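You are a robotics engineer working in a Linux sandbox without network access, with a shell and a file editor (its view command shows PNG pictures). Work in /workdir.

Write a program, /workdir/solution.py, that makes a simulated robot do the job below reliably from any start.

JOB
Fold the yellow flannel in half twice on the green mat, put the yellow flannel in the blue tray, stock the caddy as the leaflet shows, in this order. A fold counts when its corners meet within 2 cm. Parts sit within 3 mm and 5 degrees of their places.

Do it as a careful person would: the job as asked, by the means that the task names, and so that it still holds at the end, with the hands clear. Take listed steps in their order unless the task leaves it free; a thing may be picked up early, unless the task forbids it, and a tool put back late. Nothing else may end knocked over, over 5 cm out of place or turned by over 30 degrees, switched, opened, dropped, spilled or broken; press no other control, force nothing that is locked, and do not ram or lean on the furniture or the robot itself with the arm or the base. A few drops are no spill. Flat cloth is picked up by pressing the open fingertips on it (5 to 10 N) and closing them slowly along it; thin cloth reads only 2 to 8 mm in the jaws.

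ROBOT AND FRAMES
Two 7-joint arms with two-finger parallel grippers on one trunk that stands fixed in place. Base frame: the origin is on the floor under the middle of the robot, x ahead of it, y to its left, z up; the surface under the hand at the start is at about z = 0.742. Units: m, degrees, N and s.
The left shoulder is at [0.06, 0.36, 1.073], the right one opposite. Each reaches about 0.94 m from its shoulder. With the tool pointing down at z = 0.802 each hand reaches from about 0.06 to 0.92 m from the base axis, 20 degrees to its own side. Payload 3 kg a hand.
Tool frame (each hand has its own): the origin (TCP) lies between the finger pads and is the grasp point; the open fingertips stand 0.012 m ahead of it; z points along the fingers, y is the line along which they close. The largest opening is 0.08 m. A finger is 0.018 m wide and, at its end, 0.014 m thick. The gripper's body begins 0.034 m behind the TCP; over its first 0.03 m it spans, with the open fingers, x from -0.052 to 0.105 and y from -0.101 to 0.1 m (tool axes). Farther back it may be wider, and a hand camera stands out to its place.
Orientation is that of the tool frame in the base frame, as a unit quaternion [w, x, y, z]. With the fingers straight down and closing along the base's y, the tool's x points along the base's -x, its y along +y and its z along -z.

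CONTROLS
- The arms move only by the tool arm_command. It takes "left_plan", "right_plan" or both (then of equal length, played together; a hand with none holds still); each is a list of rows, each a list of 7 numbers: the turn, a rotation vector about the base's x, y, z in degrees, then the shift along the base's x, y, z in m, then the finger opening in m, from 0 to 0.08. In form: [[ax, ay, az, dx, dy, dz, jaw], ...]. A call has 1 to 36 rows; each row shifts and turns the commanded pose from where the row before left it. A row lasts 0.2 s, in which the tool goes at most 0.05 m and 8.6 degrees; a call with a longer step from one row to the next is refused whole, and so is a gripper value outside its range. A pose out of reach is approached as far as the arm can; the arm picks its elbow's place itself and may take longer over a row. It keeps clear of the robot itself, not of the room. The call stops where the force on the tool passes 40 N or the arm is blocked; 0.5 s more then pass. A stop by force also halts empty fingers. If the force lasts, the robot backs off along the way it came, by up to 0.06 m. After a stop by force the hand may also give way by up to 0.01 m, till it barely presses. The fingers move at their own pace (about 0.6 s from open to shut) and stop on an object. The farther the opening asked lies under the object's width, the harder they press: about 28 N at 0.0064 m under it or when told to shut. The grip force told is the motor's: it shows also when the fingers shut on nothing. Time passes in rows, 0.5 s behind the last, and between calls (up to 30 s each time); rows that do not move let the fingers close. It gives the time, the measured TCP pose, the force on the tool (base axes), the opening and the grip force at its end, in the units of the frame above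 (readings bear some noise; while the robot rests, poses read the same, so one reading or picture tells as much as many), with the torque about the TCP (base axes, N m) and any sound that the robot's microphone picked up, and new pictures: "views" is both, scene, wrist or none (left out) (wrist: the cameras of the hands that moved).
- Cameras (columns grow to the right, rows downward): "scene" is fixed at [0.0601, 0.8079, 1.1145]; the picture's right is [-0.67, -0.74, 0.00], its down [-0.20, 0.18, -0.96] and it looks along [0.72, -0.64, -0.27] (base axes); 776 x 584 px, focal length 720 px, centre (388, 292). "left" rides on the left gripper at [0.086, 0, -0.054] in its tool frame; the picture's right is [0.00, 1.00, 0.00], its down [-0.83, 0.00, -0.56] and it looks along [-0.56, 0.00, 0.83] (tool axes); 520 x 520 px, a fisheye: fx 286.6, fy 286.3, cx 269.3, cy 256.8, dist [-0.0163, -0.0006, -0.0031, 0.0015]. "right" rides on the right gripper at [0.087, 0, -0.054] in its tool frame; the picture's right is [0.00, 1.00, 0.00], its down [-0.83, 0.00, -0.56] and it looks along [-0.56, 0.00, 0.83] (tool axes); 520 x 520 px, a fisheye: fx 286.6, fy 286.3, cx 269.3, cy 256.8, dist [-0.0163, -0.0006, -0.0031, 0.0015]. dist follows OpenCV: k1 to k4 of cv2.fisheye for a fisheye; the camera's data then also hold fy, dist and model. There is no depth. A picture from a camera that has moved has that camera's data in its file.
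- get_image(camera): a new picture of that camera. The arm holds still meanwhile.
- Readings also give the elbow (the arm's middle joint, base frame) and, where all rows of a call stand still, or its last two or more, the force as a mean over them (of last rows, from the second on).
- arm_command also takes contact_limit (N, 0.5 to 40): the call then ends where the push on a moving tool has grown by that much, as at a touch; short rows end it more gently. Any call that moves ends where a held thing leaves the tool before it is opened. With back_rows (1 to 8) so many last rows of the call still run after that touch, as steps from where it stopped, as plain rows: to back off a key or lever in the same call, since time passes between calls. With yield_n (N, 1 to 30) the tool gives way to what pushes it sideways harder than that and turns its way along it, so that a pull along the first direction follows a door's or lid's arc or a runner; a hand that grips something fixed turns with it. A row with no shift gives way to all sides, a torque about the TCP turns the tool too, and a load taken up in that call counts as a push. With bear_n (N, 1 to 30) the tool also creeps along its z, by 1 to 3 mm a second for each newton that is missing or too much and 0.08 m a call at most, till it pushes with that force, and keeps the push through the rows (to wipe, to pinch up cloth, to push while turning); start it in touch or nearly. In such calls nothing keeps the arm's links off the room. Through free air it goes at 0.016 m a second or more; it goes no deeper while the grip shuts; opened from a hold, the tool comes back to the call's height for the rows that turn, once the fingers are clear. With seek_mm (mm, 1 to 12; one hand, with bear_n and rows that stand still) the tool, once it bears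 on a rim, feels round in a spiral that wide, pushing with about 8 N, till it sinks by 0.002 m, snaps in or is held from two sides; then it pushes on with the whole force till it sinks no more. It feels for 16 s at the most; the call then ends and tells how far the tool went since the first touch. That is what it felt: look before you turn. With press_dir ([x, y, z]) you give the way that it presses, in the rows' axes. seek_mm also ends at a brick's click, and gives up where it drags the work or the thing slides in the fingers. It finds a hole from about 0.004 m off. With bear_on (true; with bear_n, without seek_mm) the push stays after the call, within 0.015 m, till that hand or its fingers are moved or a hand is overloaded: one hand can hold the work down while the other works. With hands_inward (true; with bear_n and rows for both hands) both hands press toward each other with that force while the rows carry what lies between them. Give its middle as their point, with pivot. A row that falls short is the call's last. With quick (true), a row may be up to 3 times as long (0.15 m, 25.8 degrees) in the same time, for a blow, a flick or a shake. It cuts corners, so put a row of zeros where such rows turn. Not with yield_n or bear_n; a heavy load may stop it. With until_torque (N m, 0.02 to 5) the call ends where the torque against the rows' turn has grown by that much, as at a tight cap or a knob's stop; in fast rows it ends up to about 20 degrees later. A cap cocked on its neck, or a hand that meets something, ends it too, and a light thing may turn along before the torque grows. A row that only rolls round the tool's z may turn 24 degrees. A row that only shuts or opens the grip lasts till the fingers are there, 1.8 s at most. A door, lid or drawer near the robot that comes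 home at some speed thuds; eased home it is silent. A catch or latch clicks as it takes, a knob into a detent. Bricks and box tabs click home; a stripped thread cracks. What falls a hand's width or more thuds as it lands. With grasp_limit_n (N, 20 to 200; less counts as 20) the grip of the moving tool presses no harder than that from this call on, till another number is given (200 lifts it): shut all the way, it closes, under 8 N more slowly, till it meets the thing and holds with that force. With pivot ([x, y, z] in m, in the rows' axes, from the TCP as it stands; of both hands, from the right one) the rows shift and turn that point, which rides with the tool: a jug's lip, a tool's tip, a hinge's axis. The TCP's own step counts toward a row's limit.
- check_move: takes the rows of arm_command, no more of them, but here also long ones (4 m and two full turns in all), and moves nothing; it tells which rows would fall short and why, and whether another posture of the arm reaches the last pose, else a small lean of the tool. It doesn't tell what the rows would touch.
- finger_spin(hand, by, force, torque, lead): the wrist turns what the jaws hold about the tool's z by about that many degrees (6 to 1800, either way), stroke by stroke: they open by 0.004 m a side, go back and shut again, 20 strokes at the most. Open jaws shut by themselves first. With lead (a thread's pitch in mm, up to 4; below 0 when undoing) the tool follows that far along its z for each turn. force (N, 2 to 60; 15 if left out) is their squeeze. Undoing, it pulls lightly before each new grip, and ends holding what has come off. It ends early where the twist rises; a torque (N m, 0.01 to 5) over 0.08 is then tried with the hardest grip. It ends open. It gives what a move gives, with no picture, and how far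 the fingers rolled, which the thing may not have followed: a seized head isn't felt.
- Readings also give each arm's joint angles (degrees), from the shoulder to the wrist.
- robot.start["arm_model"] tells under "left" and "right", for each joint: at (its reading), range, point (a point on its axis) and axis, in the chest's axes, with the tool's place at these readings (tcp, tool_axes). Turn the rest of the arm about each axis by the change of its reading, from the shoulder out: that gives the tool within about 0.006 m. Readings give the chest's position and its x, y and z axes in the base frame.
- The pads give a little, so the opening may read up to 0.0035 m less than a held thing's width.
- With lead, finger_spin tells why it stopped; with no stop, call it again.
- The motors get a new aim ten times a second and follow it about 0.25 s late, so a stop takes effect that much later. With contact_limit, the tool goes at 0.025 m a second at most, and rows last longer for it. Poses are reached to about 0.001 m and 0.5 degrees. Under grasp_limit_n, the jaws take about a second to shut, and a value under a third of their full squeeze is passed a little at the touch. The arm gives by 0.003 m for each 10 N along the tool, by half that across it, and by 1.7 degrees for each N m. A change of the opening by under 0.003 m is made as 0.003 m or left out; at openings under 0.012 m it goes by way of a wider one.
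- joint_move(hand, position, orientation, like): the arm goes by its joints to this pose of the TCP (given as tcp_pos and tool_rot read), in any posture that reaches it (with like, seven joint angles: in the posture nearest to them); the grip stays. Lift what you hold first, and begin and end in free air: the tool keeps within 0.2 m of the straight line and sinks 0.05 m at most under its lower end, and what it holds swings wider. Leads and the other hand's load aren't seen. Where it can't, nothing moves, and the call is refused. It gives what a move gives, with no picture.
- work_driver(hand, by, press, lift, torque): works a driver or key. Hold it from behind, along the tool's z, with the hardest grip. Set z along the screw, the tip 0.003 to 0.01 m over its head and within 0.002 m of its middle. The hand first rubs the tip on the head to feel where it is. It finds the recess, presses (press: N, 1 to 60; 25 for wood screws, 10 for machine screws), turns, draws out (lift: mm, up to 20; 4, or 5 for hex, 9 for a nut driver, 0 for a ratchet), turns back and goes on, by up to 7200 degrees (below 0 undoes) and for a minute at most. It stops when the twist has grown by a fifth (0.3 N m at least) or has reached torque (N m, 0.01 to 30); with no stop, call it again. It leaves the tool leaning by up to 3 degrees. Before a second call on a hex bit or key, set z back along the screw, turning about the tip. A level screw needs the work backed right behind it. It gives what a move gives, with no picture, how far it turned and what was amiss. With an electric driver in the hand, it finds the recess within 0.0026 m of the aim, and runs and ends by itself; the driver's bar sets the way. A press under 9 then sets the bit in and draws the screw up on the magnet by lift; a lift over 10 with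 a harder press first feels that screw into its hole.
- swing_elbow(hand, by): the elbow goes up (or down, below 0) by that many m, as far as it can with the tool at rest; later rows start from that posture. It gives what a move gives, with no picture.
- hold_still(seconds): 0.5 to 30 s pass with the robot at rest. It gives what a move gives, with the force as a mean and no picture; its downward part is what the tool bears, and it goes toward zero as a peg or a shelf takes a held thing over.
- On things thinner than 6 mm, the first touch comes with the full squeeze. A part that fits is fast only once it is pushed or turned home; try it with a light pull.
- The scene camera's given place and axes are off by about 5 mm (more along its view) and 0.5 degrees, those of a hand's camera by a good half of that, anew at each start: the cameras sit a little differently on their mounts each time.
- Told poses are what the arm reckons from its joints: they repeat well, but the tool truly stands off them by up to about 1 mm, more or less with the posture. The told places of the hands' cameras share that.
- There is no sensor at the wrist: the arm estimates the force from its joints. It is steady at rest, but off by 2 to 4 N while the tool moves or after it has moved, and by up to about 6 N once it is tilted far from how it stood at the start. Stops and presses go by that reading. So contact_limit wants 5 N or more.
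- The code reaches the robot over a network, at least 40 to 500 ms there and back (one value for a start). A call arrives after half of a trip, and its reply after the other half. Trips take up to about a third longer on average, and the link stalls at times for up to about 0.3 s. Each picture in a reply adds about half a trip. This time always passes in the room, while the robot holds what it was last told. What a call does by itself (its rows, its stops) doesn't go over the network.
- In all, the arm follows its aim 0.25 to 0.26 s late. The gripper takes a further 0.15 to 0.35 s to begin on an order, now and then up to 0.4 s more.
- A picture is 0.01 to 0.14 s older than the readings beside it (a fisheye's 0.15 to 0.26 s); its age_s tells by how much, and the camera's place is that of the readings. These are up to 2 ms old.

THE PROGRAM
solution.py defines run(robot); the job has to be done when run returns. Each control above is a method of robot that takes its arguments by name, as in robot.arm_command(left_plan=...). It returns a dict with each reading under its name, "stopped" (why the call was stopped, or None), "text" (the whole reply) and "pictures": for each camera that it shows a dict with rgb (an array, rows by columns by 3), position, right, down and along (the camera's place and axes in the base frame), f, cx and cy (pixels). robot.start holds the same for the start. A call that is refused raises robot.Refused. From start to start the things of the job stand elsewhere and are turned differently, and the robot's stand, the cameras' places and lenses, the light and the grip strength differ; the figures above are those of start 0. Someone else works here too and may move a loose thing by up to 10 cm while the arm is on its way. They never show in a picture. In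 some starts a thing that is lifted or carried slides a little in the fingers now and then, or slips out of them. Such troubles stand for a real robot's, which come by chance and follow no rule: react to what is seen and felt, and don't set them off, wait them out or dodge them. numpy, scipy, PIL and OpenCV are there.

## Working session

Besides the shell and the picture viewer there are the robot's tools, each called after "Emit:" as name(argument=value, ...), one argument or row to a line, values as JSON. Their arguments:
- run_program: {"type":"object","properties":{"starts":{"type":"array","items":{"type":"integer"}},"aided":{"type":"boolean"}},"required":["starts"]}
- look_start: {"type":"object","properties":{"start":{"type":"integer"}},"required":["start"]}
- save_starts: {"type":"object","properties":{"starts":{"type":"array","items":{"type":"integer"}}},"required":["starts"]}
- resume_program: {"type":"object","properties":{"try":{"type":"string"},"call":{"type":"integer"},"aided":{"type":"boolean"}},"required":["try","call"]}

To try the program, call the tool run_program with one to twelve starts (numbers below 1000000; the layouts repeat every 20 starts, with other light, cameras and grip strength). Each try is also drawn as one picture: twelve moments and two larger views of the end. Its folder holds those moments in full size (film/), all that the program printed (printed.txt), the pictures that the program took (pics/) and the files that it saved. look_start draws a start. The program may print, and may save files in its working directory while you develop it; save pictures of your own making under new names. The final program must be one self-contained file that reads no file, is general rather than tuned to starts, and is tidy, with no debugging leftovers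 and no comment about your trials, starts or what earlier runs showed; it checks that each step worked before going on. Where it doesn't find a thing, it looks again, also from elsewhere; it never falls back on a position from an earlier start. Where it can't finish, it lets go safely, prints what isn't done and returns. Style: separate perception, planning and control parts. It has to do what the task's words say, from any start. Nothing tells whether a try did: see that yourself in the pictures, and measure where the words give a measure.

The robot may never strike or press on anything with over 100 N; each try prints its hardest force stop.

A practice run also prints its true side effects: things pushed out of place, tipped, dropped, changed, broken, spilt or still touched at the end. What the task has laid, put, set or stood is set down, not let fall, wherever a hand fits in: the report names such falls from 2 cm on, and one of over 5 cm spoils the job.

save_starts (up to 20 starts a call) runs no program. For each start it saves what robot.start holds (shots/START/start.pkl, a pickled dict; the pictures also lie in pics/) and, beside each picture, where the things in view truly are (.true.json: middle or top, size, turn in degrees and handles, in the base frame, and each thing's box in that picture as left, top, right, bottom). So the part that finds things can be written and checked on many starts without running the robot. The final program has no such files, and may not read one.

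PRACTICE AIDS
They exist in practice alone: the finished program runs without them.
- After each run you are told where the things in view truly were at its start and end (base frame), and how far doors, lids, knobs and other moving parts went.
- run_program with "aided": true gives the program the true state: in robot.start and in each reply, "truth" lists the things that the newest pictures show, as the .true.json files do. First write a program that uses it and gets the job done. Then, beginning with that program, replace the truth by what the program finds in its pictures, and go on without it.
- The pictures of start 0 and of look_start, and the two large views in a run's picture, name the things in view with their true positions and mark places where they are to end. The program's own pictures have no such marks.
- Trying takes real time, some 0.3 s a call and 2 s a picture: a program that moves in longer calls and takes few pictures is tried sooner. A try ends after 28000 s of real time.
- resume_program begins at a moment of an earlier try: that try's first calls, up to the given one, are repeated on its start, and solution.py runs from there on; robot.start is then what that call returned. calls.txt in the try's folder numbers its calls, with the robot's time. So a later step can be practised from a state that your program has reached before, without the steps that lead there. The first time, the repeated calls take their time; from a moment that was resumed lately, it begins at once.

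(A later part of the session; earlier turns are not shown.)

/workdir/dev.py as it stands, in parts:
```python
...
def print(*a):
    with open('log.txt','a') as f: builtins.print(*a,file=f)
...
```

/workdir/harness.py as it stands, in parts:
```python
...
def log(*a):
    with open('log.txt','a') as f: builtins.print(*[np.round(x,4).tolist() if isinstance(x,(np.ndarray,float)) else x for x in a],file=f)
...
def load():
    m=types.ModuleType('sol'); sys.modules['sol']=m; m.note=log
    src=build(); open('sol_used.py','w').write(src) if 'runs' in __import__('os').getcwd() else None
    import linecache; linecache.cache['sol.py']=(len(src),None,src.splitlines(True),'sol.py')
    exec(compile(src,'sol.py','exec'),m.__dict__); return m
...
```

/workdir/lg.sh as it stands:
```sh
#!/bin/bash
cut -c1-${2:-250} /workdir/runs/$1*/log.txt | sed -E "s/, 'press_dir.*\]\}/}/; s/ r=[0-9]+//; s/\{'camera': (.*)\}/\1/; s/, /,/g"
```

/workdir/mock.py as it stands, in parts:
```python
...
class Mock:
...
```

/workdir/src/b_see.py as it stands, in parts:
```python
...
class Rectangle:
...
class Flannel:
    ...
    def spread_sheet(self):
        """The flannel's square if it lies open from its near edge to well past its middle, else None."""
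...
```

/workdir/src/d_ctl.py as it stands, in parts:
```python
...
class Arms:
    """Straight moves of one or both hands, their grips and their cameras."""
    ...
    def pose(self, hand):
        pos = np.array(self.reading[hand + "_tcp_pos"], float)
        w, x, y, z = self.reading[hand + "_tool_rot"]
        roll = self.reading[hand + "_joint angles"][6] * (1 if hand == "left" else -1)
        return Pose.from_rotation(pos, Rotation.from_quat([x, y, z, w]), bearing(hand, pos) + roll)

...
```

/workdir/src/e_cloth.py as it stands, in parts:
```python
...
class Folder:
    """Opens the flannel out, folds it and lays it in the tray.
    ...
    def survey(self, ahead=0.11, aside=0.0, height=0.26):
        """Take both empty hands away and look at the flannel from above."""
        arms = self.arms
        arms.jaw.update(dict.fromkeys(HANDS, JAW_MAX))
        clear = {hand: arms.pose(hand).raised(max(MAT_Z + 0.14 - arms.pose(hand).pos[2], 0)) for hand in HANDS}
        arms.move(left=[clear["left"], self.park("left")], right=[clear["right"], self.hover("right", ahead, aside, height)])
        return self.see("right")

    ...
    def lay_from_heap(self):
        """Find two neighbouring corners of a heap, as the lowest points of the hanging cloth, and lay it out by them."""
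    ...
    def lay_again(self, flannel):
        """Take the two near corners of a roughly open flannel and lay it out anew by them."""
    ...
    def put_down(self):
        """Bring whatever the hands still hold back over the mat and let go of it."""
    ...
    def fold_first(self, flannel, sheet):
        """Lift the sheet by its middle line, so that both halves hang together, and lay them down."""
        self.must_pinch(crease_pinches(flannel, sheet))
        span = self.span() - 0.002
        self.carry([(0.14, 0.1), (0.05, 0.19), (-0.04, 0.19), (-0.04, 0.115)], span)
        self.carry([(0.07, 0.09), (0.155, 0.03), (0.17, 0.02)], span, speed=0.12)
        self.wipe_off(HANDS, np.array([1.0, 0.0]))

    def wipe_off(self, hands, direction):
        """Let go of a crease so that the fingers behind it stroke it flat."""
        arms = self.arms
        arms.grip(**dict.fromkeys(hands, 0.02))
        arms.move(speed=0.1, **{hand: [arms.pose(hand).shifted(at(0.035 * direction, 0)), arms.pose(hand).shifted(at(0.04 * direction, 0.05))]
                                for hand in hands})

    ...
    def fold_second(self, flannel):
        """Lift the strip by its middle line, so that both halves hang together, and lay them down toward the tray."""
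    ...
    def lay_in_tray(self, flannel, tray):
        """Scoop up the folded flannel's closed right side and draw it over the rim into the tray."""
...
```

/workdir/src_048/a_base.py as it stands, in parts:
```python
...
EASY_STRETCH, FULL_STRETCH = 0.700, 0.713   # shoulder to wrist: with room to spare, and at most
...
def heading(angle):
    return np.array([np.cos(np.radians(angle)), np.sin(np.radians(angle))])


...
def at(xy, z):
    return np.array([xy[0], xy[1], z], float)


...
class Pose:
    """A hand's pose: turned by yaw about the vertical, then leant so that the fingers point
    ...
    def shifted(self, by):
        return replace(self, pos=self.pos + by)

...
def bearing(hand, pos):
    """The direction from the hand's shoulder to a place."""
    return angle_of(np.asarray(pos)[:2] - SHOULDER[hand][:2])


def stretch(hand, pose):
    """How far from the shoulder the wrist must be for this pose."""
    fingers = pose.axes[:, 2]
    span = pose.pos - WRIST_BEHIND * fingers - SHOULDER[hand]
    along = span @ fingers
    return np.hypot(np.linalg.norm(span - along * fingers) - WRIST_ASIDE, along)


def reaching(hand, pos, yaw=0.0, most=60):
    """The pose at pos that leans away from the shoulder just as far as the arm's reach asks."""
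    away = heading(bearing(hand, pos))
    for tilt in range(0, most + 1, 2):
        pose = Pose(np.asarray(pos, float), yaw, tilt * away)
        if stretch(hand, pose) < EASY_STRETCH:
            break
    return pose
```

```bash
cd /workdir; ls runs/048_start19/top* runs/048_start1/top* | tr '\n' ' '; cat > t_mock.py <<'E'
import harness,numpy as np,mock,dataclasses
m=harness.load(); np.set_printoptions(precision=3,suppress=True); m.note=lambda *a:print('  ',*a)
r='runs/048_start1/'
for m.GRIP,m.LAY in (('px','shallow'),('px','edge'),(0.028,'fast')):
    print(m.GRIP,m.LAY)
    R=mock.Mock(m,[r+'c068_right.png',r+'c080_right.png'])
    A=m.Arms(R); F=m.Folder(A,m.Rectangle(np.array([0.758,-0.07]),np.array([0.41,0.42]),0))
    fl=F.survey(); sh=fl.spread_sheet()
    if m.LAY=='shallow': F.lay_again(fl); print(R.t)
    F.fold_first(fl,sh); print(R.t); F.fold_second(F.survey()); print(R.t); F.lay_in_tray(F.survey(),m.Rectangle(np.array([0.728,-0.41]),np.array([0.225,0.225]),0)); print(R.t)
F=m.Folder(A,m.Rectangle(np.array([0.758,-0.12]),np.array([0.41,0.42]),0))
R.pics=['runs/009_start16/c005_right.png','runs/009_start16/c015_left.png','runs/015_start16/c004_right.png']; F.lay_from_heap(); print(R.t); F.arms.jaw['left']=0; F.put_down()
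E
python3 t_mock.py
```

```text
runs/048_start1/top021.png runs/048_start1/top024.png runs/048_start1/top033.png runs/048_start1/top044.png runs/048_start1/top055.png runs/048_start1/top068.png runs/048_start1/top080.png runs/048_start1/top109.png runs/048_start1/top126.png runs/048_start19/top021.png runs/048_start19/top024.png runs/048_start19/top036.png runs/048_start19/top046.png runs/048_start19/top058.png runs/048_start19/top069.png runs/048_start19/top081.png runs/048_start19/top095.png runs/048_start19/top111.png runs/048_start19/top137.png runs/048_start19/top155.png px shallow
   sheet 0.31129281160698047 -0.5366981856470687 -0.00501436 0.0041087866 [0.545 0.053] [ 0.542 -0.258]
   share left 0.0
   share right 0.0
   pair True 0.26838516709699634
20.8
   share left 0.0
   share right 0.0
38.2
   strip [ 0.64  -0.107] [0.175 0.314] -0.392791748046875
   share left 0.0
   share right 0.0
   span 0.15610669634421734
  LIMIT left [ 0.59  -0.255  0.762] 0 [ 1. -1.] 0.725
  LIMIT left [ 0.59  -0.257  0.779] 0 [ 1. -1.] 0.724
  LIMIT left [ 0.59  -0.258  0.795] 0 [ 1. -1.] 0.723
  LIMIT left [ 0.59  -0.26   0.812] 0 [ 1. -1.] 0.723
75.0
  LIMIT left [ 0.59  -0.26   0.847] 0 [ 1. -1.] 0.721
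  LIMIT left [ 0.59  -0.26   0.882] 0 [ 1. -1.] 0.721
   square [ 0.64  -0.107] [0.175 0.314] -0.392791748046875
   share right 0.0
98.3
px edge
   sheet 0.31129281160698047 -0.5366981856470687 -0.00501436 0.0041087866 [0.545 0.053] [ 0.542 -0.258]
   share left 0.0
   share right 0.0
21.2
   strip [ 0.64  -0.107] [0.175 0.314] -0.392791748046875
   share left 0.0
   share right 0.0
   span 0.15610669634421734
  LIMIT left [ 0.64  -0.238  0.762] 0 [ 8. -8.] 0.715
  LIMIT left [ 0.64  -0.255  0.762] 0 [ 8. -8.] 0.727
  LIMIT left [ 0.64  -0.257  0.779] 0 [ 8. -8.] 0.726
  LIMIT left [ 0.64  -0.258  0.795] 0 [ 8. -8.] 0.725
  LIMIT left [ 0.64  -0.26   0.812] 0 [ 8. -8.] 0.724
62.900000000000006
  LIMIT left [ 0.64  -0.26   0.847] 0 [ 8. -8.] 0.721
  LIMIT left [ 0.64  -0.26   0.882] 0 [ 8. -8.] 0.72
   square [ 0.64  -0.107] [0.175 0.314] -0.392791748046875
   share right 0.0
86.2
0.028 fast
   sheet 0.31129281160698047 -0.5366981856470687 -0.00501436 0.0041087866 [0.545 0.053] [ 0.542 -0.258]
   share left 0.0
   share right 0.0
21.2
   strip [ 0.64  -0.107] [0.175 0.314] -0.392791748046875
   share left 0.0
   share right 0.0
   span 0.13444122883474632
67.1
   square [ 0.64  -0.107] [0.175 0.314] -0.392791748046875
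   share right 0.0
90.39999999999999
   share right 0.0
   share left 0.0
   diagonal 0.2644372839942468
   share right 0.0
   side 0.32195044785783594
152.2
```

```bash
cd /workdir; python3 - <<'E'
s=open('src/a_base.py').read()
a=s.index("def reaching")
s=s[:a]+'''def eased(hand, pose, most=60):
    """The pose, leant further away from the shoulder just as far as the arm's reach asks."""
    away = heading(bearing(hand, pose.pos))
    for tilt in range(0, most + 1, 2):
        leant = replace(pose, lean=pose.lean + tilt * away)
        if stretch(hand, leant) < EASY_STRETCH + 0.005:
            break
    return leant


def reaching(hand, pos, yaw=0.0, most=60):
    """The most upright pose that the arm reaches at pos."""
    return eased(hand, Pose(np.asarray(pos, float), yaw), most)


'''
open('src/a_base.py','w').write(s)
s=open('src/e_cloth.py').read()
s=s.replace('''{hand: [arms.pose(hand).shifted(at(0.035 * direction, 0)), arms.pose(hand).shifted(at(0.04 * direction, 0.05))]
                                for hand in hands})''','''{hand: [eased(hand, arms.pose(hand).shifted(at(way * direction, rise)))
                                       for way, rise in ((0.035, 0.0), (0.04, 0.05))] for hand in hands})''')
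open('src/e_cloth.py','w').write(s)
E
python3 t_mock.py | grep -c LIMIT
cat > solution.py <<'E'
import sys; sys.path.insert(0,'/workdir')
import harness, numpy as np, os, re
from harness import log
V={1:(0.028,'shallow'),4:(0.04,'shallow'),8:(0.028,'fast'),15:(0.04,'fast'),2:('px','shallow'),9:('px','fast'),16:('px','edge'),
   0:('px','shallow'),11:('px','fast'),13:('px','edge'),19:('px','shallow'),6:('px','edge')}
def f(m,p):
    k=int(re.search(r'start(\d+)',os.getcwd()).group(1))
    m.GRIP,m.LAY=V[k%20]; log('variant',m.GRIP,m.LAY)
    m.run(p)
def run(robot): harness.run(robot,f)
E
```

```text
0
```

Emit:
run_program(
  starts=[0,1,2,4,6,8,9,11,13,15,16,19],
  aided=true,
)

```text
start 0: the program ran to its end; ended at 261 s after 127 calls; force stops 0; side effects: none; picture: runs/049_start0/film.png
truly, at the start (base frame, m): yellow flannel middle [0.716, -0.055, 0.763], its own corners [[0.7, 0.059, 0.743], [0.766, -0.032, 0.745], [0.677, -0.169, 0.743], [0.727, -0.04, 0.784]], 20% lying open; green mat top [0.758, -0.02, 0.742], turned -90.0 degrees; tray top [0.728, -0.36, 0.744], turned -90.0 degrees; polishing caddy middle [0.847, 0.21, 0.758], turned 90.0 degrees; polish bottle middle [0.674, 0.305, 0.783], turned -44.0 degrees; large felt bob middle [0.567, 0.485, 0.771], turned -173.0 degrees; small felt bob middle [0.702, 0.447, 0.773], turned -116.0 degrees; compound bar middle [0.615, 0.239, 0.767], turned 113.0 degrees; compound bar middle [0.631, 0.386, 0.767], turned 55.0 degrees; compound bar middle [0.752, 0.365, 0.767], turned 10.0 degrees; blue tray middle [0.728, -0.36, 0.755], turned -90.0 degrees
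truly, at the end (base frame, m): yellow flannel middle [0.65, -0.054, 0.744], its own corners [[0.578, 0.104, 0.748], [0.579, -0.211, 0.747], [0.578, -0.214, 0.743], [0.58, 0.103, 0.743]], 50% lying open; green mat top [0.758, -0.02, 0.742], turned -90.0 degrees; tray top [0.728, -0.36, 0.744], turned -90.0 degrees; polishing caddy middle [0.847, 0.21, 0.758], turned 90.0 degrees; polish bottle middle [0.674, 0.305, 0.783], turned -44.0 degrees; large felt bob middle [0.567, 0.485, 0.771], turned -173.0 degrees; small felt bob middle [0.702, 0.447, 0.773], turned -116.0 degrees; compound bar middle [0.615, 0.239, 0.767], turned 113.0 degrees; compound bar middle [0.631, 0.386, 0.767], turned 55.0 degrees; compound bar middle [0.752, 0.365, 0.767], turned 10.0 degrees; blue tray middle [0.728, -0.36, 0.755], turned -90.0 degrees
EXC Trouble('the left hand fell short of [ 0.583 -0.055  0.762]') at call 127

start 1: the program ran to its end; ended at 245 s after 104 calls; force stops 0; side effects: pk cloth is still touched; picture: runs/049_start1/film.png
truly, at the start (base frame, m): yellow flannel middle [0.737, -0.068, 0.761], its own corners [[0.763, 0.04, 0.743], [0.795, -0.071, 0.743], [0.637, -0.129, 0.745], [0.743, -0.106, 0.778]], 22% lying open; green mat top [0.758, -0.07, 0.742], turned -90.0 degrees; tray top [0.728, -0.41, 0.744], turned -90.0 degrees; polishing caddy middle [0.856, 0.32, 0.756], turned -123.0 degrees; polish bottle middle [0.579, 0.296, 0.783], turned -93.0 degrees; large felt bob middle [0.609, 0.374, 0.771], turned 51.0 degrees; small felt bob middle [0.713, 0.341, 0.773], turned -143.0 degrees; compound bar middle [0.681, 0.428, 0.767], turned -44.0 degrees; compound bar middle [0.585, 0.437, 0.767], turned -4.0 degrees;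 compound bar middle [0.612, 0.193, 0.767], turned -172.0 degrees; blue tray middle [0.728, -0.41, 0.755], turned -90.0 degrees
truly, at the end (base frame, m): yellow flannel middle [0.672, -0.102, 0.824], its own corners [[0.586, -0.076, 0.766], [0.607, -0.12, 0.748], [0.627, -0.148, 0.743], [0.598, -0.083, 0.754]], 11% lying open; green mat top [0.758, -0.07, 0.742], turned -90.0 degrees; tray top [0.728, -0.41, 0.744], turned -90.0 degrees; polishing caddy middle [0.856, 0.32, 0.756], turned -123.0 degrees; polish bottle middle [0.579, 0.296, 0.783], turned -93.0 degrees; large felt bob middle [0.609, 0.374, 0.771], turned 51.0 degrees; small felt bob middle [0.713, 0.341, 0.773], turned -143.0 degrees; compound bar middle [0.681, 0.428, 0.767], turned -44.0 degrees; compound bar middle [0.585, 0.437, 0.767], turned -4.0 degrees; compound bar middle [0.612, 0.193, 0.767], turned -172.0 degrees; blue tray middle [0.728, -0.41, 0.755], turned -90.0 degrees
EXC Trouble('the left hand fell short of [0.606 0.044 0.927]') at call 104

start 2: the program ran to its end; ended at 201 s after 92 calls; force stops 0; side effects: none; picture: runs/049_start2/film.png
truly, at the start (base frame, m): yellow flannel middle [0.753, -0.175, 0.76], its own corners [[0.768, -0.07, 0.743], [0.799, -0.175, 0.743], [0.661, -0.215, 0.743], [0.739, -0.171, 0.786]], 22% lying open; green mat top [0.758, -0.12, 0.742], turned -90.0 degrees; tray top [0.728, -0.46, 0.744], turned -90.0 degrees; polishing caddy middle [0.839, 0.196, 0.756], turned 87.0 degrees; polish bottle middle [0.731, 0.328, 0.783], turned -99.0 degrees; large felt bob middle [0.713, 0.167, 0.771], turned 60.0 degrees; small felt bob middle [0.732, 0.258, 0.773], turned -14.0 degrees; compound bar middle [0.579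, 0.157, 0.767], turned 73.0 degrees; compound bar middle [0.674, 0.448, 0.767], turned 170.0 degrees; compound bar middle [0.624, 0.242, 0.767], turned 163.0 degrees; blue tray middle [0.728, -0.46, 0.755], turned -90.0 degrees
truly, at the end (base frame, m): yellow flannel middle [0.65, -0.155, 0.744], its own corners [[0.579, 0.003, 0.744], [0.58, -0.308, 0.745], [0.578, -0.315, 0.743], [0.577, 0.003, 0.743]], 50% lying open; green mat top [0.758, -0.12, 0.742], turned -90.0 degrees; tray top [0.728, -0.46, 0.744], turned -90.0 degrees; polishing caddy middle [0.839, 0.196, 0.756], turned 87.0 degrees; polish bottle middle [0.731, 0.328, 0.783], turned -99.0 degrees; large felt bob middle [0.713, 0.167, 0.771], turned 60.0 degrees; small felt bob middle [0.732, 0.258, 0.773], turned -14.0 degrees; compound bar middle [0.579, 0.157, 0.767], turned 73.0 degrees; compound bar middle [0.674, 0.448, 0.767], turned 170.0 degrees; compound bar middle [0.624, 0.242, 0.767], turned 163.0 degrees; blue tray middle [0.728, -0.46, 0.755], turned -90.0 degrees
EXC Trouble('the left hand fell short of [ 0.583 -0.154  0.762]') at call 92

start 4: the program ran to its end; ended at 318 s after 137 calls; force stops 0; side effects: pk cloth is still touched; picture: runs/049_start4/film.png
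truly, at the start (base frame, m): yellow flannel middle [0.732, -0.138, 0.761], its own corners [[0.688, -0.034, 0.743], [0.77, -0.1, 0.743], [0.679, -0.243, 0.743], [0.811, -0.171, 0.743]], 21% lying open; green mat top [0.758, -0.07, 0.742], turned -90.0 degrees; tray top [0.728, -0.41, 0.744], turned -90.0 degrees; polishing caddy middle [0.858, 0.25, 0.756], turned 39.0 degrees; polish bottle middle [0.585, 0.264, 0.783], turned 79.0 degrees; large felt bob middle [0.681, 0.235, 0.771], turned 175.0 degrees; small felt bob middle [0.818, 0.395, 0.773], turned 4.0 degrees; compound bar middle [0.696, 0.299, 0.767], turned 85.0 degrees; compound bar middle [0.666, 0.35, 0.767], turned -177.0 degrees; compound bar middle [0.57, 0.191, 0.767], turned 31.0 degrees; blue tray middle [0.728, -0.41, 0.755], turned -90.0 degrees
truly, at the end (base frame, m): yellow flannel middle [0.654, -0.104, 0.749], its own corners [[0.577, 0.038, 0.744], [0.571, -0.24, 0.745], [0.571, -0.242, 0.743], [0.578, 0.039, 0.743]], 44% lying open; green mat top [0.758, -0.07, 0.742], turned -90.0 degrees; polishing caddy middle [0.858, 0.25, 0.756], turned 39.0 degrees; polish bottle middle [0.585, 0.264, 0.783], turned 79.0 degrees; large felt bob middle [0.681, 0.235, 0.771], turned 175.0 degrees; small felt bob middle [0.818, 0.395, 0.773], turned 4.0 degrees; compound bar middle [0.696, 0.299, 0.767], turned 85.0 degrees; compound bar middle [0.666, 0.35, 0.767], turned -177.0 degrees; compound bar middle [0.57, 0.191, 0.767], turned 31.0 degrees; blue tray middle [0.728, -0.41, 0.755], turned -90.0 degrees
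EXC Trouble('a pinch came up empty') at call 137

start 6: the program ran to its end; ended at 369 s after 171 calls; force stops 0; side effects: none; picture: runs/049_start6/film.png
truly, at the start (base frame, m): yellow flannel middle [0.763, 0.037, 0.759], its own corners [[0.737, 0.154, 0.743], [0.808, 0.077, 0.743], [0.722, -0.068, 0.743], [0.803, 0.034, 0.751]], 21% lying open; green mat top [0.758, 0.08, 0.742], turned -90.0 degrees; tray top [0.728, -0.26, 0.744], turned -90.0 degrees; polishing caddy middle [0.863, 0.469, 0.756], turned -61.0 degrees; polish bottle middle [0.674, 0.347, 0.783], turned -98.0 degrees; large felt bob middle [0.665, 0.49, 0.771], turned 175.0 degrees; small felt bob middle [0.654, 0.575, 0.773], turned -39.0 degrees; compound bar middle [0.667, 0.411, 0.767], turned 46.0 degrees; compound bar middle [0.576, 0.382, 0.767], turned -2.0 degrees; compound bar middle [0.593, 0.453, 0.767], turned -92.0 degrees
truly, at the end (base frame, m): yellow flannel middle [0.692, 0.045, 0.745], its own corners [[0.54, -0.113, 0.742], [0.798, -0.11, 0.754], [0.776, 0.2, 0.746], [0.55, 0.198, 0.758]], 86% lying open; green mat top [0.758, 0.08, 0.742], turned -90.0 degrees; tray top [0.728, -0.26, 0.744], turned -90.0 degrees; polishing caddy middle [0.863, 0.469, 0.756], turned -61.0 degrees; polish bottle middle [0.674, 0.347, 0.783], turned -98.0 degrees; large felt bob middle [0.665, 0.49, 0.771], turned 175.0 degrees; small felt bob middle [0.654, 0.575, 0.773], turned -39.0 degrees; compound bar middle [0.667, 0.411, 0.767], turned 46.0 degrees; compound bar middle [0.576, 0.382, 0.767], turned -2.0 degrees; compound bar middle [0.593, 0.453, 0.767], turned -92.0 degrees; blue tray middle [0.728, -0.26, 0.755], turned -90.0 degrees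; leaflet middle [1.102, 0.418, 0.873], turned -91.0 degrees
EXC Trouble('the flannel does not come open') at call 171

start 8: the program ran to its end; ended at 192 s after 92 calls; force stops 0; side effects: pk cloth is still touched; picture: runs/049_start8/film.png
truly, at the start (base frame, m): yellow flannel middle [0.698, -0.112, 0.764], its own corners [[0.664, 0.002, 0.743], [0.737, -0.081, 0.743], [0.678, -0.24, 0.743], [0.741, -0.109, 0.76]], 19% lying open; green mat top [0.758, -0.07, 0.742], turned -90.0 degrees; tray top [0.728, -0.41, 0.744], turned -90.0 degrees; polishing caddy middle [0.823, 0.24, 0.757], turned -69.0 degrees; polish bottle middle [0.662, 0.379, 0.783], turned 35.0 degrees; large felt bob middle [0.571, 0.222, 0.771], turned -71.0 degrees; small felt bob middle [0.582, 0.37, 0.773], turned -115.0 degrees; compound bar middle [0.9, 0.422, 0.767], turned -39.0 degrees; compound bar middle [0.689, 0.268, 0.767], turned -12.0 degrees; compound bar middle [0.66, 0.199, 0.767], turned -171.0 degrees; blue tray middle [0.728, -0.41, 0.755], turned -90.0 degrees
truly, at the end (base frame, m): yellow flannel middle [0.659, -0.101, 0.808], its own corners [[0.574, -0.05, 0.753], [0.581, -0.152, 0.75], [0.58, -0.157, 0.744], [0.583, -0.045, 0.743]], 19% lying open; green mat top [0.758, -0.07, 0.742], turned -90.0 degrees; tray top [0.728, -0.41, 0.744], turned -90.0 degrees; polishing caddy middle [0.823, 0.24, 0.757], turned -69.0 degrees; polish bottle middle [0.662, 0.379, 0.783], turned 35.0 degrees; large felt bob middle [0.571, 0.222, 0.771], turned -71.0 degrees; small felt bob middle [0.582, 0.37, 0.773], turned -115.0 degrees; compound bar middle [0.9, 0.422, 0.767], turned -39.0 degrees; compound bar middle [0.689, 0.268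, 0.767], turned -12.0 degrees; compound bar middle [0.66, 0.199, 0.767], turned -171.0 degrees; blue tray middle [0.728, -0.41, 0.755], turned -90.0 degrees
EXC Trouble('the left hand fell short of [0.606 0.003 0.927]') at call 92

start 9: the program ran to its end; ended at 445 s after 213 calls; force stops 0; side effects: none; picture: runs/049_start9/film.png
truly, at the start (base frame, m): yellow flannel middle [0.804, -0.111, 0.761], its own corners [[0.767, -0.013, 0.743], [0.846, -0.083, 0.748], [0.761, -0.23, 0.743], [0.828, -0.108, 0.769]], 22% lying open; green mat top [0.758, -0.12, 0.742], turned -90.0 degrees; tray top [0.728, -0.46, 0.744], turned -90.0 degrees; polishing caddy middle [0.865, 0.307, 0.756], turned 137.0 degrees; polish bottle middle [0.698, 0.15, 0.783], turned -174.0 degrees; large felt bob middle [0.644, 0.367, 0.771], turned -99.0 degrees; small felt bob middle [0.592, 0.27, 0.773], turned -1.0 degrees; compound bar middle [0.631, 0.188, 0.767], turned -30.0 degrees; compound bar middle [0.692, 0.265, 0.767], turned -49.0 degrees; compound bar middle [0.569, 0.176, 0.767], turned -173.0 degrees; blue tray middle [0.728, -0.46, 0.755], turned -90.0 degrees
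truly, at the end (base frame, m): yellow flannel middle [0.702, -0.163, 0.745], its own corners [[0.808, 0.002, 0.748], [0.79, -0.303, 0.745], [0.555, -0.327, 0.743], [0.546, -0.012, 0.743]], 88% lying open; green mat top [0.758, -0.12, 0.742], turned -90.0 degrees; tray top [0.728, -0.46, 0.744], turned -90.0 degrees; polishing caddy middle [0.865, 0.307, 0.756], turned 137.0 degrees; polish bottle middle [0.698, 0.15, 0.783], turned -174.0 degrees; large felt bob middle [0.644, 0.367, 0.771], turned -99.0 degrees; small felt bob middle [0.592, 0.27, 0.773], turned -1.0 degrees; compound bar middle [0.631, 0.188, 0.767], turned -30.0 degrees; compound bar middle [0.692, 0.265, 0.767], turned -49.0 degrees; compound bar middle [0.569, 0.176, 0.767], turned -173.0 degrees; blue tray middle [0.728, -0.46, 0.755], turned -90.0 degrees; leaflet middle [1.115, 0.313, 0.873], turned -89.0 degrees
EXC Trouble('the flannel does not come open') at call 213

start 11: the program ran to its end; ended at 169 s after 81 calls; force stops 0; side effects: none; picture: runs/049_start11/film.png
truly, at the start (base frame, m): yellow flannel middle [0.675, -0.085, 0.761], its own corners [[0.689, 0.032, 0.743], [0.724, -0.076, 0.743], [0.583, -0.177, 0.743], [0.752, -0.163, 0.746]], 25% lying open; green mat top [0.758, -0.02, 0.742], turned -90.0 degrees; tray top [0.728, -0.36, 0.744], turned -90.0 degrees; polishing caddy middle [0.85, 0.25, 0.757], turned 141.0 degrees; polish bottle middle [0.804, 0.459, 0.783], turned -7.0 degrees; large felt bob middle [0.688, 0.419, 0.771], turned -12.0 degrees; small felt bob middle [0.75, 0.416, 0.773], turned 16.0 degrees; compound bar middle [0.591, 0.369, 0.767], turned 132.0 degrees; compound bar middle [0.592, 0.442, 0.767], turned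 162.0 degrees; compound bar middle [0.615, 0.287, 0.767], turned 97.0 degrees; blue tray middle [0.728, -0.36, 0.755], turned -90.0 degrees
truly, at the end (base frame, m): yellow flannel middle [0.65, -0.055, 0.744], its own corners [[0.577, 0.103, 0.744], [0.578, -0.211, 0.745], [0.578, -0.215, 0.743], [0.578, 0.103, 0.743]], 50% lying open; green mat top [0.758, -0.02, 0.742], turned -90.0 degrees; tray top [0.728, -0.36, 0.744], turned -90.0 degrees; polishing caddy middle [0.85, 0.25, 0.757], turned 141.0 degrees; polish bottle middle [0.804, 0.459, 0.783], turned -7.0 degrees; large felt bob middle [0.688, 0.419, 0.771], turned -12.0 degrees; small felt bob middle [0.75, 0.416, 0.773], turned 16.0 degrees; compound bar middle [0.591, 0.369, 0.767], turned 132.0 degrees; compound bar middle [0.592, 0.442, 0.767], turned 162.0 degrees; compound bar middle [0.615, 0.287, 0.767], turned 97.0 degrees; blue tray middle [0.728, -0.36, 0.755], turned -90.0 degrees
EXC Trouble('the left hand fell short of [ 0.583 -0.053  0.762]') at call 81

start 13: the program ran to its end; ended at 162 s after 82 calls; force stops 0; side effects: none; picture: runs/049_start13/film.png
truly, at the start (base frame, m): yellow flannel middle [0.696, -0.038, 0.762], its own corners [[0.687, 0.071, 0.743], [0.742, -0.028, 0.743], [0.613, -0.114, 0.744], [0.718, -0.063, 0.794]], 23% lying open; green mat top [0.758, 0.03, 0.742], turned -90.0 degrees; tray top [0.728, -0.31, 0.744], turned -90.0 degrees; polishing caddy middle [0.877, 0.317, 0.757], turned -168.0 degrees; polish bottle middle [0.68, 0.305, 0.783], turned -131.0 degrees; large felt bob middle [0.789, 0.476, 0.771], turned -128.0 degrees; small felt bob middle [0.63, 0.586, 0.773], turned -92.0 degrees; compound bar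 middle [0.632, 0.465, 0.767], turned -54.0 degrees; compound bar middle [0.692, 0.465, 0.767], turned -148.0 degrees; compound bar middle [0.616, 0.319, 0.767], turned 119.0 degrees
truly, at the end (base frame, m): yellow flannel middle [0.652, -0.005, 0.744], its own corners [[0.579, 0.153, 0.744], [0.578, -0.162, 0.745], [0.58, -0.164, 0.743], [0.58, 0.152, 0.743]], 50% lying open; green mat top [0.758, 0.03, 0.742], turned -90.0 degrees; tray top [0.728, -0.31, 0.744], turned -90.0 degrees; polishing caddy middle [0.877, 0.317, 0.757], turned -168.0 degrees; polish bottle middle [0.68, 0.305, 0.783], turned -131.0 degrees; large felt bob middle [0.789, 0.476, 0.771], turned -128.0 degrees; small felt bob middle [0.63, 0.586, 0.773], turned -92.0 degrees; compound bar middle [0.632, 0.465, 0.767], turned -54.0 degrees; compound bar middle [0.692, 0.465, 0.767], turned -148.0 degrees; compound bar middle [0.616, 0.319, 0.767], turned 119.0 degrees; blue tray middle [0.728, -0.31, 0.755], turned -90.0 degrees
EXC Trouble('the left hand fell short of [ 0.585 -0.004  0.762]') at call 82

start 15: the program ran to its end; ended at 216 s after 104 calls; force stops 0; side effects: pk cloth is still touched; picture: runs/049_start15/film.png
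truly, at the start (base frame, m): yellow flannel middle [0.724, -0.11, 0.762], its own corners [[0.686, -0.009, 0.743], [0.768, -0.091, 0.743], [0.675, -0.209, 0.743], [0.736, -0.141, 0.774]], 22% lying open; green mat top [0.758, -0.07, 0.742], turned -90.0 degrees; tray top [0.728, -0.41, 0.744], turned -90.0 degrees; polishing caddy middle [0.813, 0.183, 0.757], turned 38.0 degrees; polish bottle middle [0.63, 0.37, 0.783], turned -131.0 degrees; large felt bob middle [0.732, 0.488, 0.771], turned -16.0 degrees; small felt bob middle [0.587, 0.226, 0.773], turned 48.0 degrees; compound bar middle [0.654, 0.175, 0.767], turned -123.0 degrees; compound bar middle [0.805, 0.33, 0.767], turned 127.0 degrees; compound bar middle [0.736, 0.368, 0.767], turned 28.0 degrees; blue tray middle [0.728, -0.41, 0.755], turned -90.0 degrees
truly, at the end (base frame, m): yellow flannel middle [0.692, -0.101, 0.745], its own corners [[0.545, 0.059, 0.742], [0.792, 0.051, 0.745], [0.786, -0.265, 0.744], [0.552, -0.254, 0.743]], 84% lying open; green mat top [0.758, -0.07, 0.742], turned -90.0 degrees; tray top [0.728, -0.41, 0.744], turned -90.0 degrees; polishing caddy middle [0.813, 0.183, 0.757], turned 38.0 degrees; polish bottle middle [0.63, 0.37, 0.783], turned -131.0 degrees; large felt bob middle [0.732, 0.488, 0.771], turned -16.0 degrees; small felt bob middle [0.587, 0.226, 0.773], turned 48.0 degrees; compound bar middle [0.654, 0.175, 0.767], turned -123.0 degrees; compound bar middle [0.805, 0.33, 0.767], turned 127.0 degrees; compound bar middle [0.736, 0.368, 0.767], turned 28.0 degrees; blue tray middle [0.728, -0.41, 0.755], turned -90.0 degrees
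EXC Trouble('a pinch came up empty') at call 104

start 16: the program ran to its end; ended at 165 s after 80 calls; force stops 0; side effects: none; picture: runs/049_start16/film.png
truly, at the start (base frame, m): yellow flannel middle [0.71, -0.179, 0.763], its own corners [[0.667, -0.08, 0.743], [0.755, -0.17, 0.743], [0.656, -0.277, 0.743], [0.766, -0.172, 0.773]], 20% lying open; green mat top [0.758, -0.12, 0.742], turned -90.0 degrees; tray top [0.728, -0.46, 0.744], turned -90.0 degrees; polishing caddy middle [0.844, 0.282, 0.756], turned -105.0 degrees; polish bottle middle [0.718, 0.316, 0.783], turned -35.0 degrees; large felt bob middle [0.679, 0.244, 0.771], turned -51.0 degrees; small felt bob middle [0.682, 0.125, 0.773], turned 137.0 degrees; compound bar middle [0.593, 0.26, 0.767], turned -9.0 degrees; compound bar middle [0.585, 0.2, 0.767], turned 28.0 degrees; compound bar middle [0.796, 0.129, 0.767], turned -141.0 degrees; blue tray middle [0.728, -0.46, 0.755], turned -90.0 degrees
truly, at the end (base frame, m): yellow flannel middle [0.651, -0.155, 0.744], its own corners [[0.58, 0.004, 0.745], [0.576, -0.311, 0.744], [0.578, -0.315, 0.743], [0.58, 0.004, 0.743]], 50% lying open; green mat top [0.758, -0.12, 0.742], turned -90.0 degrees; tray top [0.728, -0.46, 0.744], turned -90.0 degrees; polishing caddy middle [0.844, 0.282, 0.756], turned -105.0 degrees; polish bottle middle [0.718, 0.316, 0.783], turned -35.0 degrees; large felt bob middle [0.679, 0.244, 0.771], turned -51.0 degrees; small felt bob middle [0.682, 0.125, 0.773], turned 137.0 degrees; compound bar middle [0.593, 0.26, 0.767], turned -9.0 degrees; compound bar middle [0.585, 0.2, 0.767], turned 28.0 degrees; compound bar middle [0.796, 0.129, 0.767], turned -141.0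 degrees; blue tray middle [0.728, -0.46, 0.755], turned -90.0 degrees
EXC Trouble('the left hand fell short of [ 0.584 -0.153  0.762]') at call 80

start 19: the program ran to its end; ended at 184 s after 87 calls; force stops 0; side effects: none; picture: runs/049_start19/film.png
truly, at the start (base frame, m): yellow flannel middle [0.696, -0.054, 0.76], its own corners [[0.681, 0.059, 0.743], [0.749, -0.022, 0.743], [0.645, -0.166, 0.743], [0.757, -0.097, 0.743]], 23% lying open; green mat top [0.758, -0.02, 0.742], turned -90.0 degrees; tray top [0.728, -0.36, 0.744], turned -90.0 degrees; polishing caddy middle [0.844, 0.327, 0.756], turned 152.0 degrees; polish bottle middle [0.639, 0.407, 0.783], turned 95.0 degrees; large felt bob middle [0.644, 0.481, 0.771], turned -89.0 degrees; small felt bob middle [0.582, 0.281, 0.773], turned 49.0 degrees; compound bar middle [0.712, 0.517, 0.767], turned -15.0 degrees; compound bar middle [0.768, 0.477, 0.767], turned -71.0 degrees; compound bar middle [0.676, 0.274, 0.767], turned 86.0 degrees
truly, at the end (base frame, m): yellow flannel middle [0.649, -0.055, 0.745], its own corners [[0.58, 0.104, 0.747], [0.579, -0.21, 0.745], [0.58, -0.215, 0.743], [0.58, 0.103, 0.744]], 50% lying open; green mat top [0.758, -0.02, 0.742], turned -90.0 degrees; tray top [0.728, -0.36, 0.744], turned -90.0 degrees; polishing caddy middle [0.844, 0.327, 0.756], turned 152.0 degrees; polish bottle middle [0.639, 0.407, 0.783], turned 95.0 degrees; large felt bob middle [0.644, 0.481, 0.771], turned -89.0 degrees; small felt bob middle [0.582, 0.281, 0.773], turned 49.0 degrees; compound bar middle [0.712, 0.517, 0.767], turned -15.0 degrees; compound bar middle [0.768, 0.477, 0.767], turned -71.0 degrees; compound bar middle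 [0.676, 0.274, 0.767], turned 86.0 degrees; blue tray middle [0.728, -0.36, 0.755], turned -90.0 degrees
EXC Trouble('the left hand fell short of [ 0.58  -0.055  0.762]') at call 87
```

```bash
cd /workdir; python3 sm.py 049 | cut -c1-900; for s in 16 13 1 8 4 15; do echo == $s; grep -B4 -m1 Traceback runs/049_start$s/log.txt | sed -E "s/, 'press_dir.*\]\}/}/; s/ r=[0-9]+//; s/, /,/g" | cut -c1-230; done
```

```text
start0 | variant px shallow | open 0.215 | diagonal 0.246 | trouble the right hand fell short of [0.631 0.019 0.759] | sheet 0.285 32.215 -0.159 0.046 [0.650, 0.035] [0.802, -0.206] | open 0.277 | [65 lay_from_heap>take>pinch STOP stopped in row 7 (right hand): the held thi] | diagonal 0.328 | side 0.238 | sheet 0.317 -16.206 -0.060 0.023 [0.626, 0.105] [0.537, -0.199] | open 0.793 | pair True 0.265 | sheet 0.320 -0.945 -0.007 0.003 [0.541, 0.109] [0.536, -0.210] | open 0.883 | FIRST | #125 [-1, -3, -4] [2, -1, -5] | strip [0.654, -0.055] [0.167, 0.323] -0.388
start1 | variant 0.028 shallow | open 0.231 | diagonal 0.336 | side 0.208 | sheet 0.316 -2.328 -0.036 0.018 [0.555, 0.053] [0.543, -0.262] | open 0.831 | pair True 0.267 | sheet 0.317 0.310 -0.006 0.004 [0.539, 0.057] [0.540, -0.260] | open 0.885 | FIRST | #89 [0, -5, -2] [-1, -2, -3] | strip [0.654, -0.104] [0.166, 0.321] 0.379 | span 0.123 | go((x, centre[1], 0.17, 0), (x, end + 0.22 + 0.04 * shallow, 0.185, 0)
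start11 | variant px fast | open 0.253 | diagonal 0.285 | side 0.236 | sheet 0.315 -9.965 -0.050 0.022 [0.593, 0.1] [0.539, -0.210] | open 0.813 | pair True 0.263 | sheet 0.315 -0.090 -0.004 0.003 [0.538, 0.108] [0.537, -0.207] | open 0.921 | FIRST | #79 [0, -4, -2] [-1, 0, 1] | strip [0.654, -0.053] [0.166, 0.323] 0.194
start13 | variant px edge | open 0.236 | diagonal 0.327 | side 0.216 | sheet 0.320 0.186 -0.044 0.019 [0.547, 0.147] [0.548, -0.173] | open 0.785 | pair True 0.268 | sheet 0.319 0.347 -0.003 0.003 [0.538, 0.156] [0.540, -0.163] | open 0.933 | FIRST | #80 [2, -2, -2] [1, -1, -1] | strip [0.656, -0.003] [0.166, 0.324] 0.123
start15 | variant 0.04 fast | open 0.242 | diagonal 0.262 | trouble the right hand fell short of [ 0.719 -0.026  0.759] | open 0.214 | diagonal 0.365 | side 0.260 | sheet 0.319 -8.347 -0.029 0.016 [0.584, 0.061] [0.538, -0.254] | open 0.79 | pair True 0.274 | sheet 0.321 -1.059 -0.008 0.005 [0.543, 0.066] [0.537, -0.254] | open 0.905 | [104 fold_first>must_pinch>pinch STOP stopped in row 7 (left hand): the held thin]
start16 | variant px edge | open 0.210 | diagonal 0.338 | side 0.231 | sheet 0.316 -2.290 -0.037 0.019 [0.553, -0.000] [0.541, -0.316] | open 0.820 | pair True 0.265 | sheet 0.319 -0.688 -0.003 0.004 [0.544, 0.009] [0.540, -0.310] | open 0.911 | FIRST | #78 [2, -4, -1] [0, 0, 2] | strip [0.655, -0.153] [0.166, 0.322] -0.378
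start19 | variant px shallow | open 0.23 | diagonal 0.299 | side 0.239 | open 0.752 | pair False 0.264 | sheet 0.319 0.159 -0.010 0.006 [0.537, 0.110] [0.538, -0.209] | open 0.893 | FIRST | #85 [1, -5, -2] [0, -1, -3] | strip [0.652, -0.055] [0.169, 0.323] -0.397
start2 | variant px shallow | open 0.234 | [39 lay_from_heap>take>pinch STOP stopped in row 7 (left hand): the held thin] | diagonal 0.238 | side 0.235 | sheet 0.277 -17.311 -0.059 0.035 [0.630, -0.029] [0.548, -0.294] | open 0.646 | pair True 0.225 | sheet 0.316 -0.098 -0.005 0.005 [0.542, 0.004] [0.542, -0.311] | open 0.904 | FIRST | #90 [-2, -7, -2] [2, 0, 1] | strip [0.654, -0.154] [0.167, 0.323] 0.0
start4 | variant 0.04 shallow | open 0.213 | diagonal 0.320 | side 0.232 | sheet 0.317 -6.399 -0.036 0.016 [0.574, 0.058] [0.538, -0.256] | open 0.783 | trouble a pinch came up empty | open 0.389 | diagonal 0.334 | side 0.247 | sheet 0.319 -15.458 -0.054 0.019 [0.624, 0.064] [0.539, -0.243] | open 0.737 | pair True 0.270 | sheet 0.319 -0.444 -0.005 0.003 [0.542, 0.059] [0.540, -0.259] | open 0.892 | FIRST | #124 [1, -3, -3] [-1, -2, -1] | strip [0.656, -0.104] [0.166, 0.323] -0.191 | [134 fold_second>must_pinch>pinch STOP stopped in row 6 (right hand): the held thi]
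start6 | variant px edge | open 0.238 | diagonal 0.249 | trouble the right hand fell short of [0.67  0.092 0.759] | sheet 0.273 28.529 -0.182 0.050 [0.705, 0.131] [0.836, -0.109] | open 0.236 | diagonal 0.270 | side 0.224 | sheet 0.225 -17.860 -0.076 0.045 [0.616, 0.118] [0.547, -0.096] | open 0.559 | trouble a pinch came up empty | open 0.299 | diagonal 0.308 | side 0.213 | open 0.587 | pair False 0.152 | [144 carry>move>head_for STOP stopped in row 9 (right hand): the arm was ] | trouble stopped in row 9 (right hand): the arm was blocked; the comman | open 0.554 | pair False 0.238 | sheet 0.313 -2.922 -0.015 0.005 [0.558, 0.231] [0.542, -0.081] | open 0.856 | pair True 0.274
start8 | variant 0.028 fast | sheet 0.260 2.090 -0.168 0.025 [0.668, 0.020] [0.677, -0.240] | open 0.202 | diagonal 0.287 | side 0.235 | open 0.774 | pair False 0.258 | sheet 0.318 0.402 -0.009 0.006 [0.538, 0.054] [0.541, -0.263] | open 0.867 | FIRST | #77 [0, -6, -2] [-2, -3, -2] | strip [0.654, -0.102] [0.168, 0.322] -0.246 | span 0.123 | go((x, centre[1], 0.17, 0), (x, end + 0.22 + 0.04 * shallow, 0.185, 0)
start9 | variant px fast | open 0.255 | diagonal 0.284 | trouble the right hand fell short of [ 0.635 -0.067  0.759] | open 0.392 | [62 lay_from_heap>take>pinch STOP stopped in row 7 (right hand): the held thi] | diagonal 0.271 | side 0.227 | open 0.343 | diagonal 0.262 | side 0.229 | open 0.419 | trouble the flannel is out of the left hand's reach | open 0.212 | diagonal 0.278 | side 0.227 | sheet 0.314 -10.712 -0.040 0.021 [0.606, 0.008] [0.548, -0.3] | open 0.736 | pair True 0.266 | sheet 0.308 0.121 -0.006 0.012 [0.541, 0.007] [0.541, -0.300] | open 0.875 | pair True 0.268
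== 16
[78] survey>see>look t= {'camera': 'right'}  [[0.58,0.004,0.745],[0.576,-0.311,0.744],[0.578,-0.315,0.743],[0.58,0.004,0.743]] 0.5
strip [0.6554,-0.1533] [0.1662,0.3221] -0.3785
[79] fold_second>move>head_for t=162.9   l:[0.5407,0.099,0.8806] F[-0.8,1.1,0.8] w0.0796 g0.1 r:[0.7538,-0.2028,0.917] F[-0.1,-1.4,-0.5] w0.0801 g0.0
[80] bare_lower_layer>move>head_for t=164.5   l:[0.5758,-0.1045,0.8378] F[0.0,0.6,-0.3] w0.0395 g0.0
Traceback (most recent call last):
== 13
[80] survey>see>look t= {'camera': 'right'}  [[0.579,0.153,0.744],[0.578,-0.162,0.745],[0.58,-0.164,0.743],[0.58,0.152,0.743]] 0.5
strip [0.6567,-0.0039] [0.1667,0.3242] 0.1235
[81] fold_second>move>head_for t=160.2   l:[0.5417,0.247,0.8828] F[0.0,2.0,-0.6] w0.0799 g0.1 r:[0.7539,-0.0531,0.9185] F[-1.1,-0.6,0.5] w0.0799 g0.0
[82] bare_lower_layer>move>head_for t=162.1   l:[0.5804,0.0264,0.8346] F[0.0,3.1,-1.0] w0.0392 g0.0
Traceback (most recent call last):
== 1
[101] go>move>head_for t=240.2   l:[0.5947,-0.0971,0.8012] F[1.9,-0.6,-0.5] w0.0019 g31.2 r:[0.717,-0.1043,0.8012] F[-1.2,-2.2,1.6] w0.0022 g4.4
[102] fold_second>look>wait t=241.7 {'seconds': 0.5} 
[103] fold_second>look t= {'camera': 'left'}  [[0.58,0.032,0.747],[0.582,-0.238,0.745],[0.586,-0.252,0.743],[0.58,0.033,0.743]] 0.43
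[104] go>move>head_for t=244.3   l:[0.6042,-0.0974,0.8905] F[4.2,0.7,-1.8] w0.0022 g31.0 r:[0.7289,-0.1044,0.9122] F[-1.9,-2.3,0.3] w0.0022 g4.3
Traceback (most recent call last):
== 8
[89] go>move>head_for t=186.6   l:[0.5932,-0.0959,0.8018] F[3.0,-0.7,0.6] w0.0028 g4.7 r:[0.7149,-0.1037,0.8018] F[-1.1,-0.5,-0.7] w0.0021 g34.8
[90] fold_second>look>wait t=187.8 {'seconds': 0.5} 
[91] fold_second>look t= {'camera': 'left'}  [[0.582,0.039,0.745],[0.582,-0.237,0.745],[0.581,-0.244,0.743],[0.579,0.042,0.743]] 0.43
[92] go>move>head_for t=191.6   l:[0.6023,-0.0962,0.8794] F[4.3,-0.6,0.1] w0.0032 g5.5 r:[0.7251,-0.1031,0.884] F[-3.4,0.9,0.9] w0.0021 g34.7
Traceback (most recent call last):
== 4
[134] fold_second>must_pinch>pinch t=312.8 {'bear_n': 9.0} STOP stopped in row 6 (right hand): the held thing left the tool; the commanded pose is now the r:[0.7204,-0.102,0.7574] F[1.2,-0.4,1.2] w0.0155 g0.2
[135] must_pinch>pinch>press t=313.9 {'bear_n': 9.0}  r:[0.7207,-0.1023,0.7572] F[-3.4,-0.4,8.8] w0.0156 g0.0
[136] fold_second>must_pinch>pinch t=315.3 {'bear_n': 9.0}  r:[0.7209,-0.1022,0.7572] F[-2.5,1.4,6.5] w0.0133 g1.4
[137] fold_second>must_pinch>pinch t=317.4   r:[0.7201,-0.1031,0.7637] F[3.7,-1.0,-4.0] w0.0 g19.2
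Traceback (most recent call last):
== 15
share left 0.2477
share right 0.6645
[103] fold_first>must_pinch>pinch t=214.2 {'bear_n': 9.0}  l:[0.7033,0.0437,0.7559] F[4.8,-1.2,8.3] w0.0009 g3.0 r:[0.696,-0.2422,0.7558] F[1.9,0.3,8.2] w0.0027 g7.4
[104] fold_first>must_pinch>pinch t=216.3  STOP stopped in row 7 (left hand): the held thing left the tool; the commanded pose is now the  l:[0.7002,0.0442,0.7628] F[0.0,1.1,0.1] w0.0002 g0.1 r:[0.6955,-0.2429,0.7655] F[1.9,1.6,1.
Traceback (most recent call last):
```

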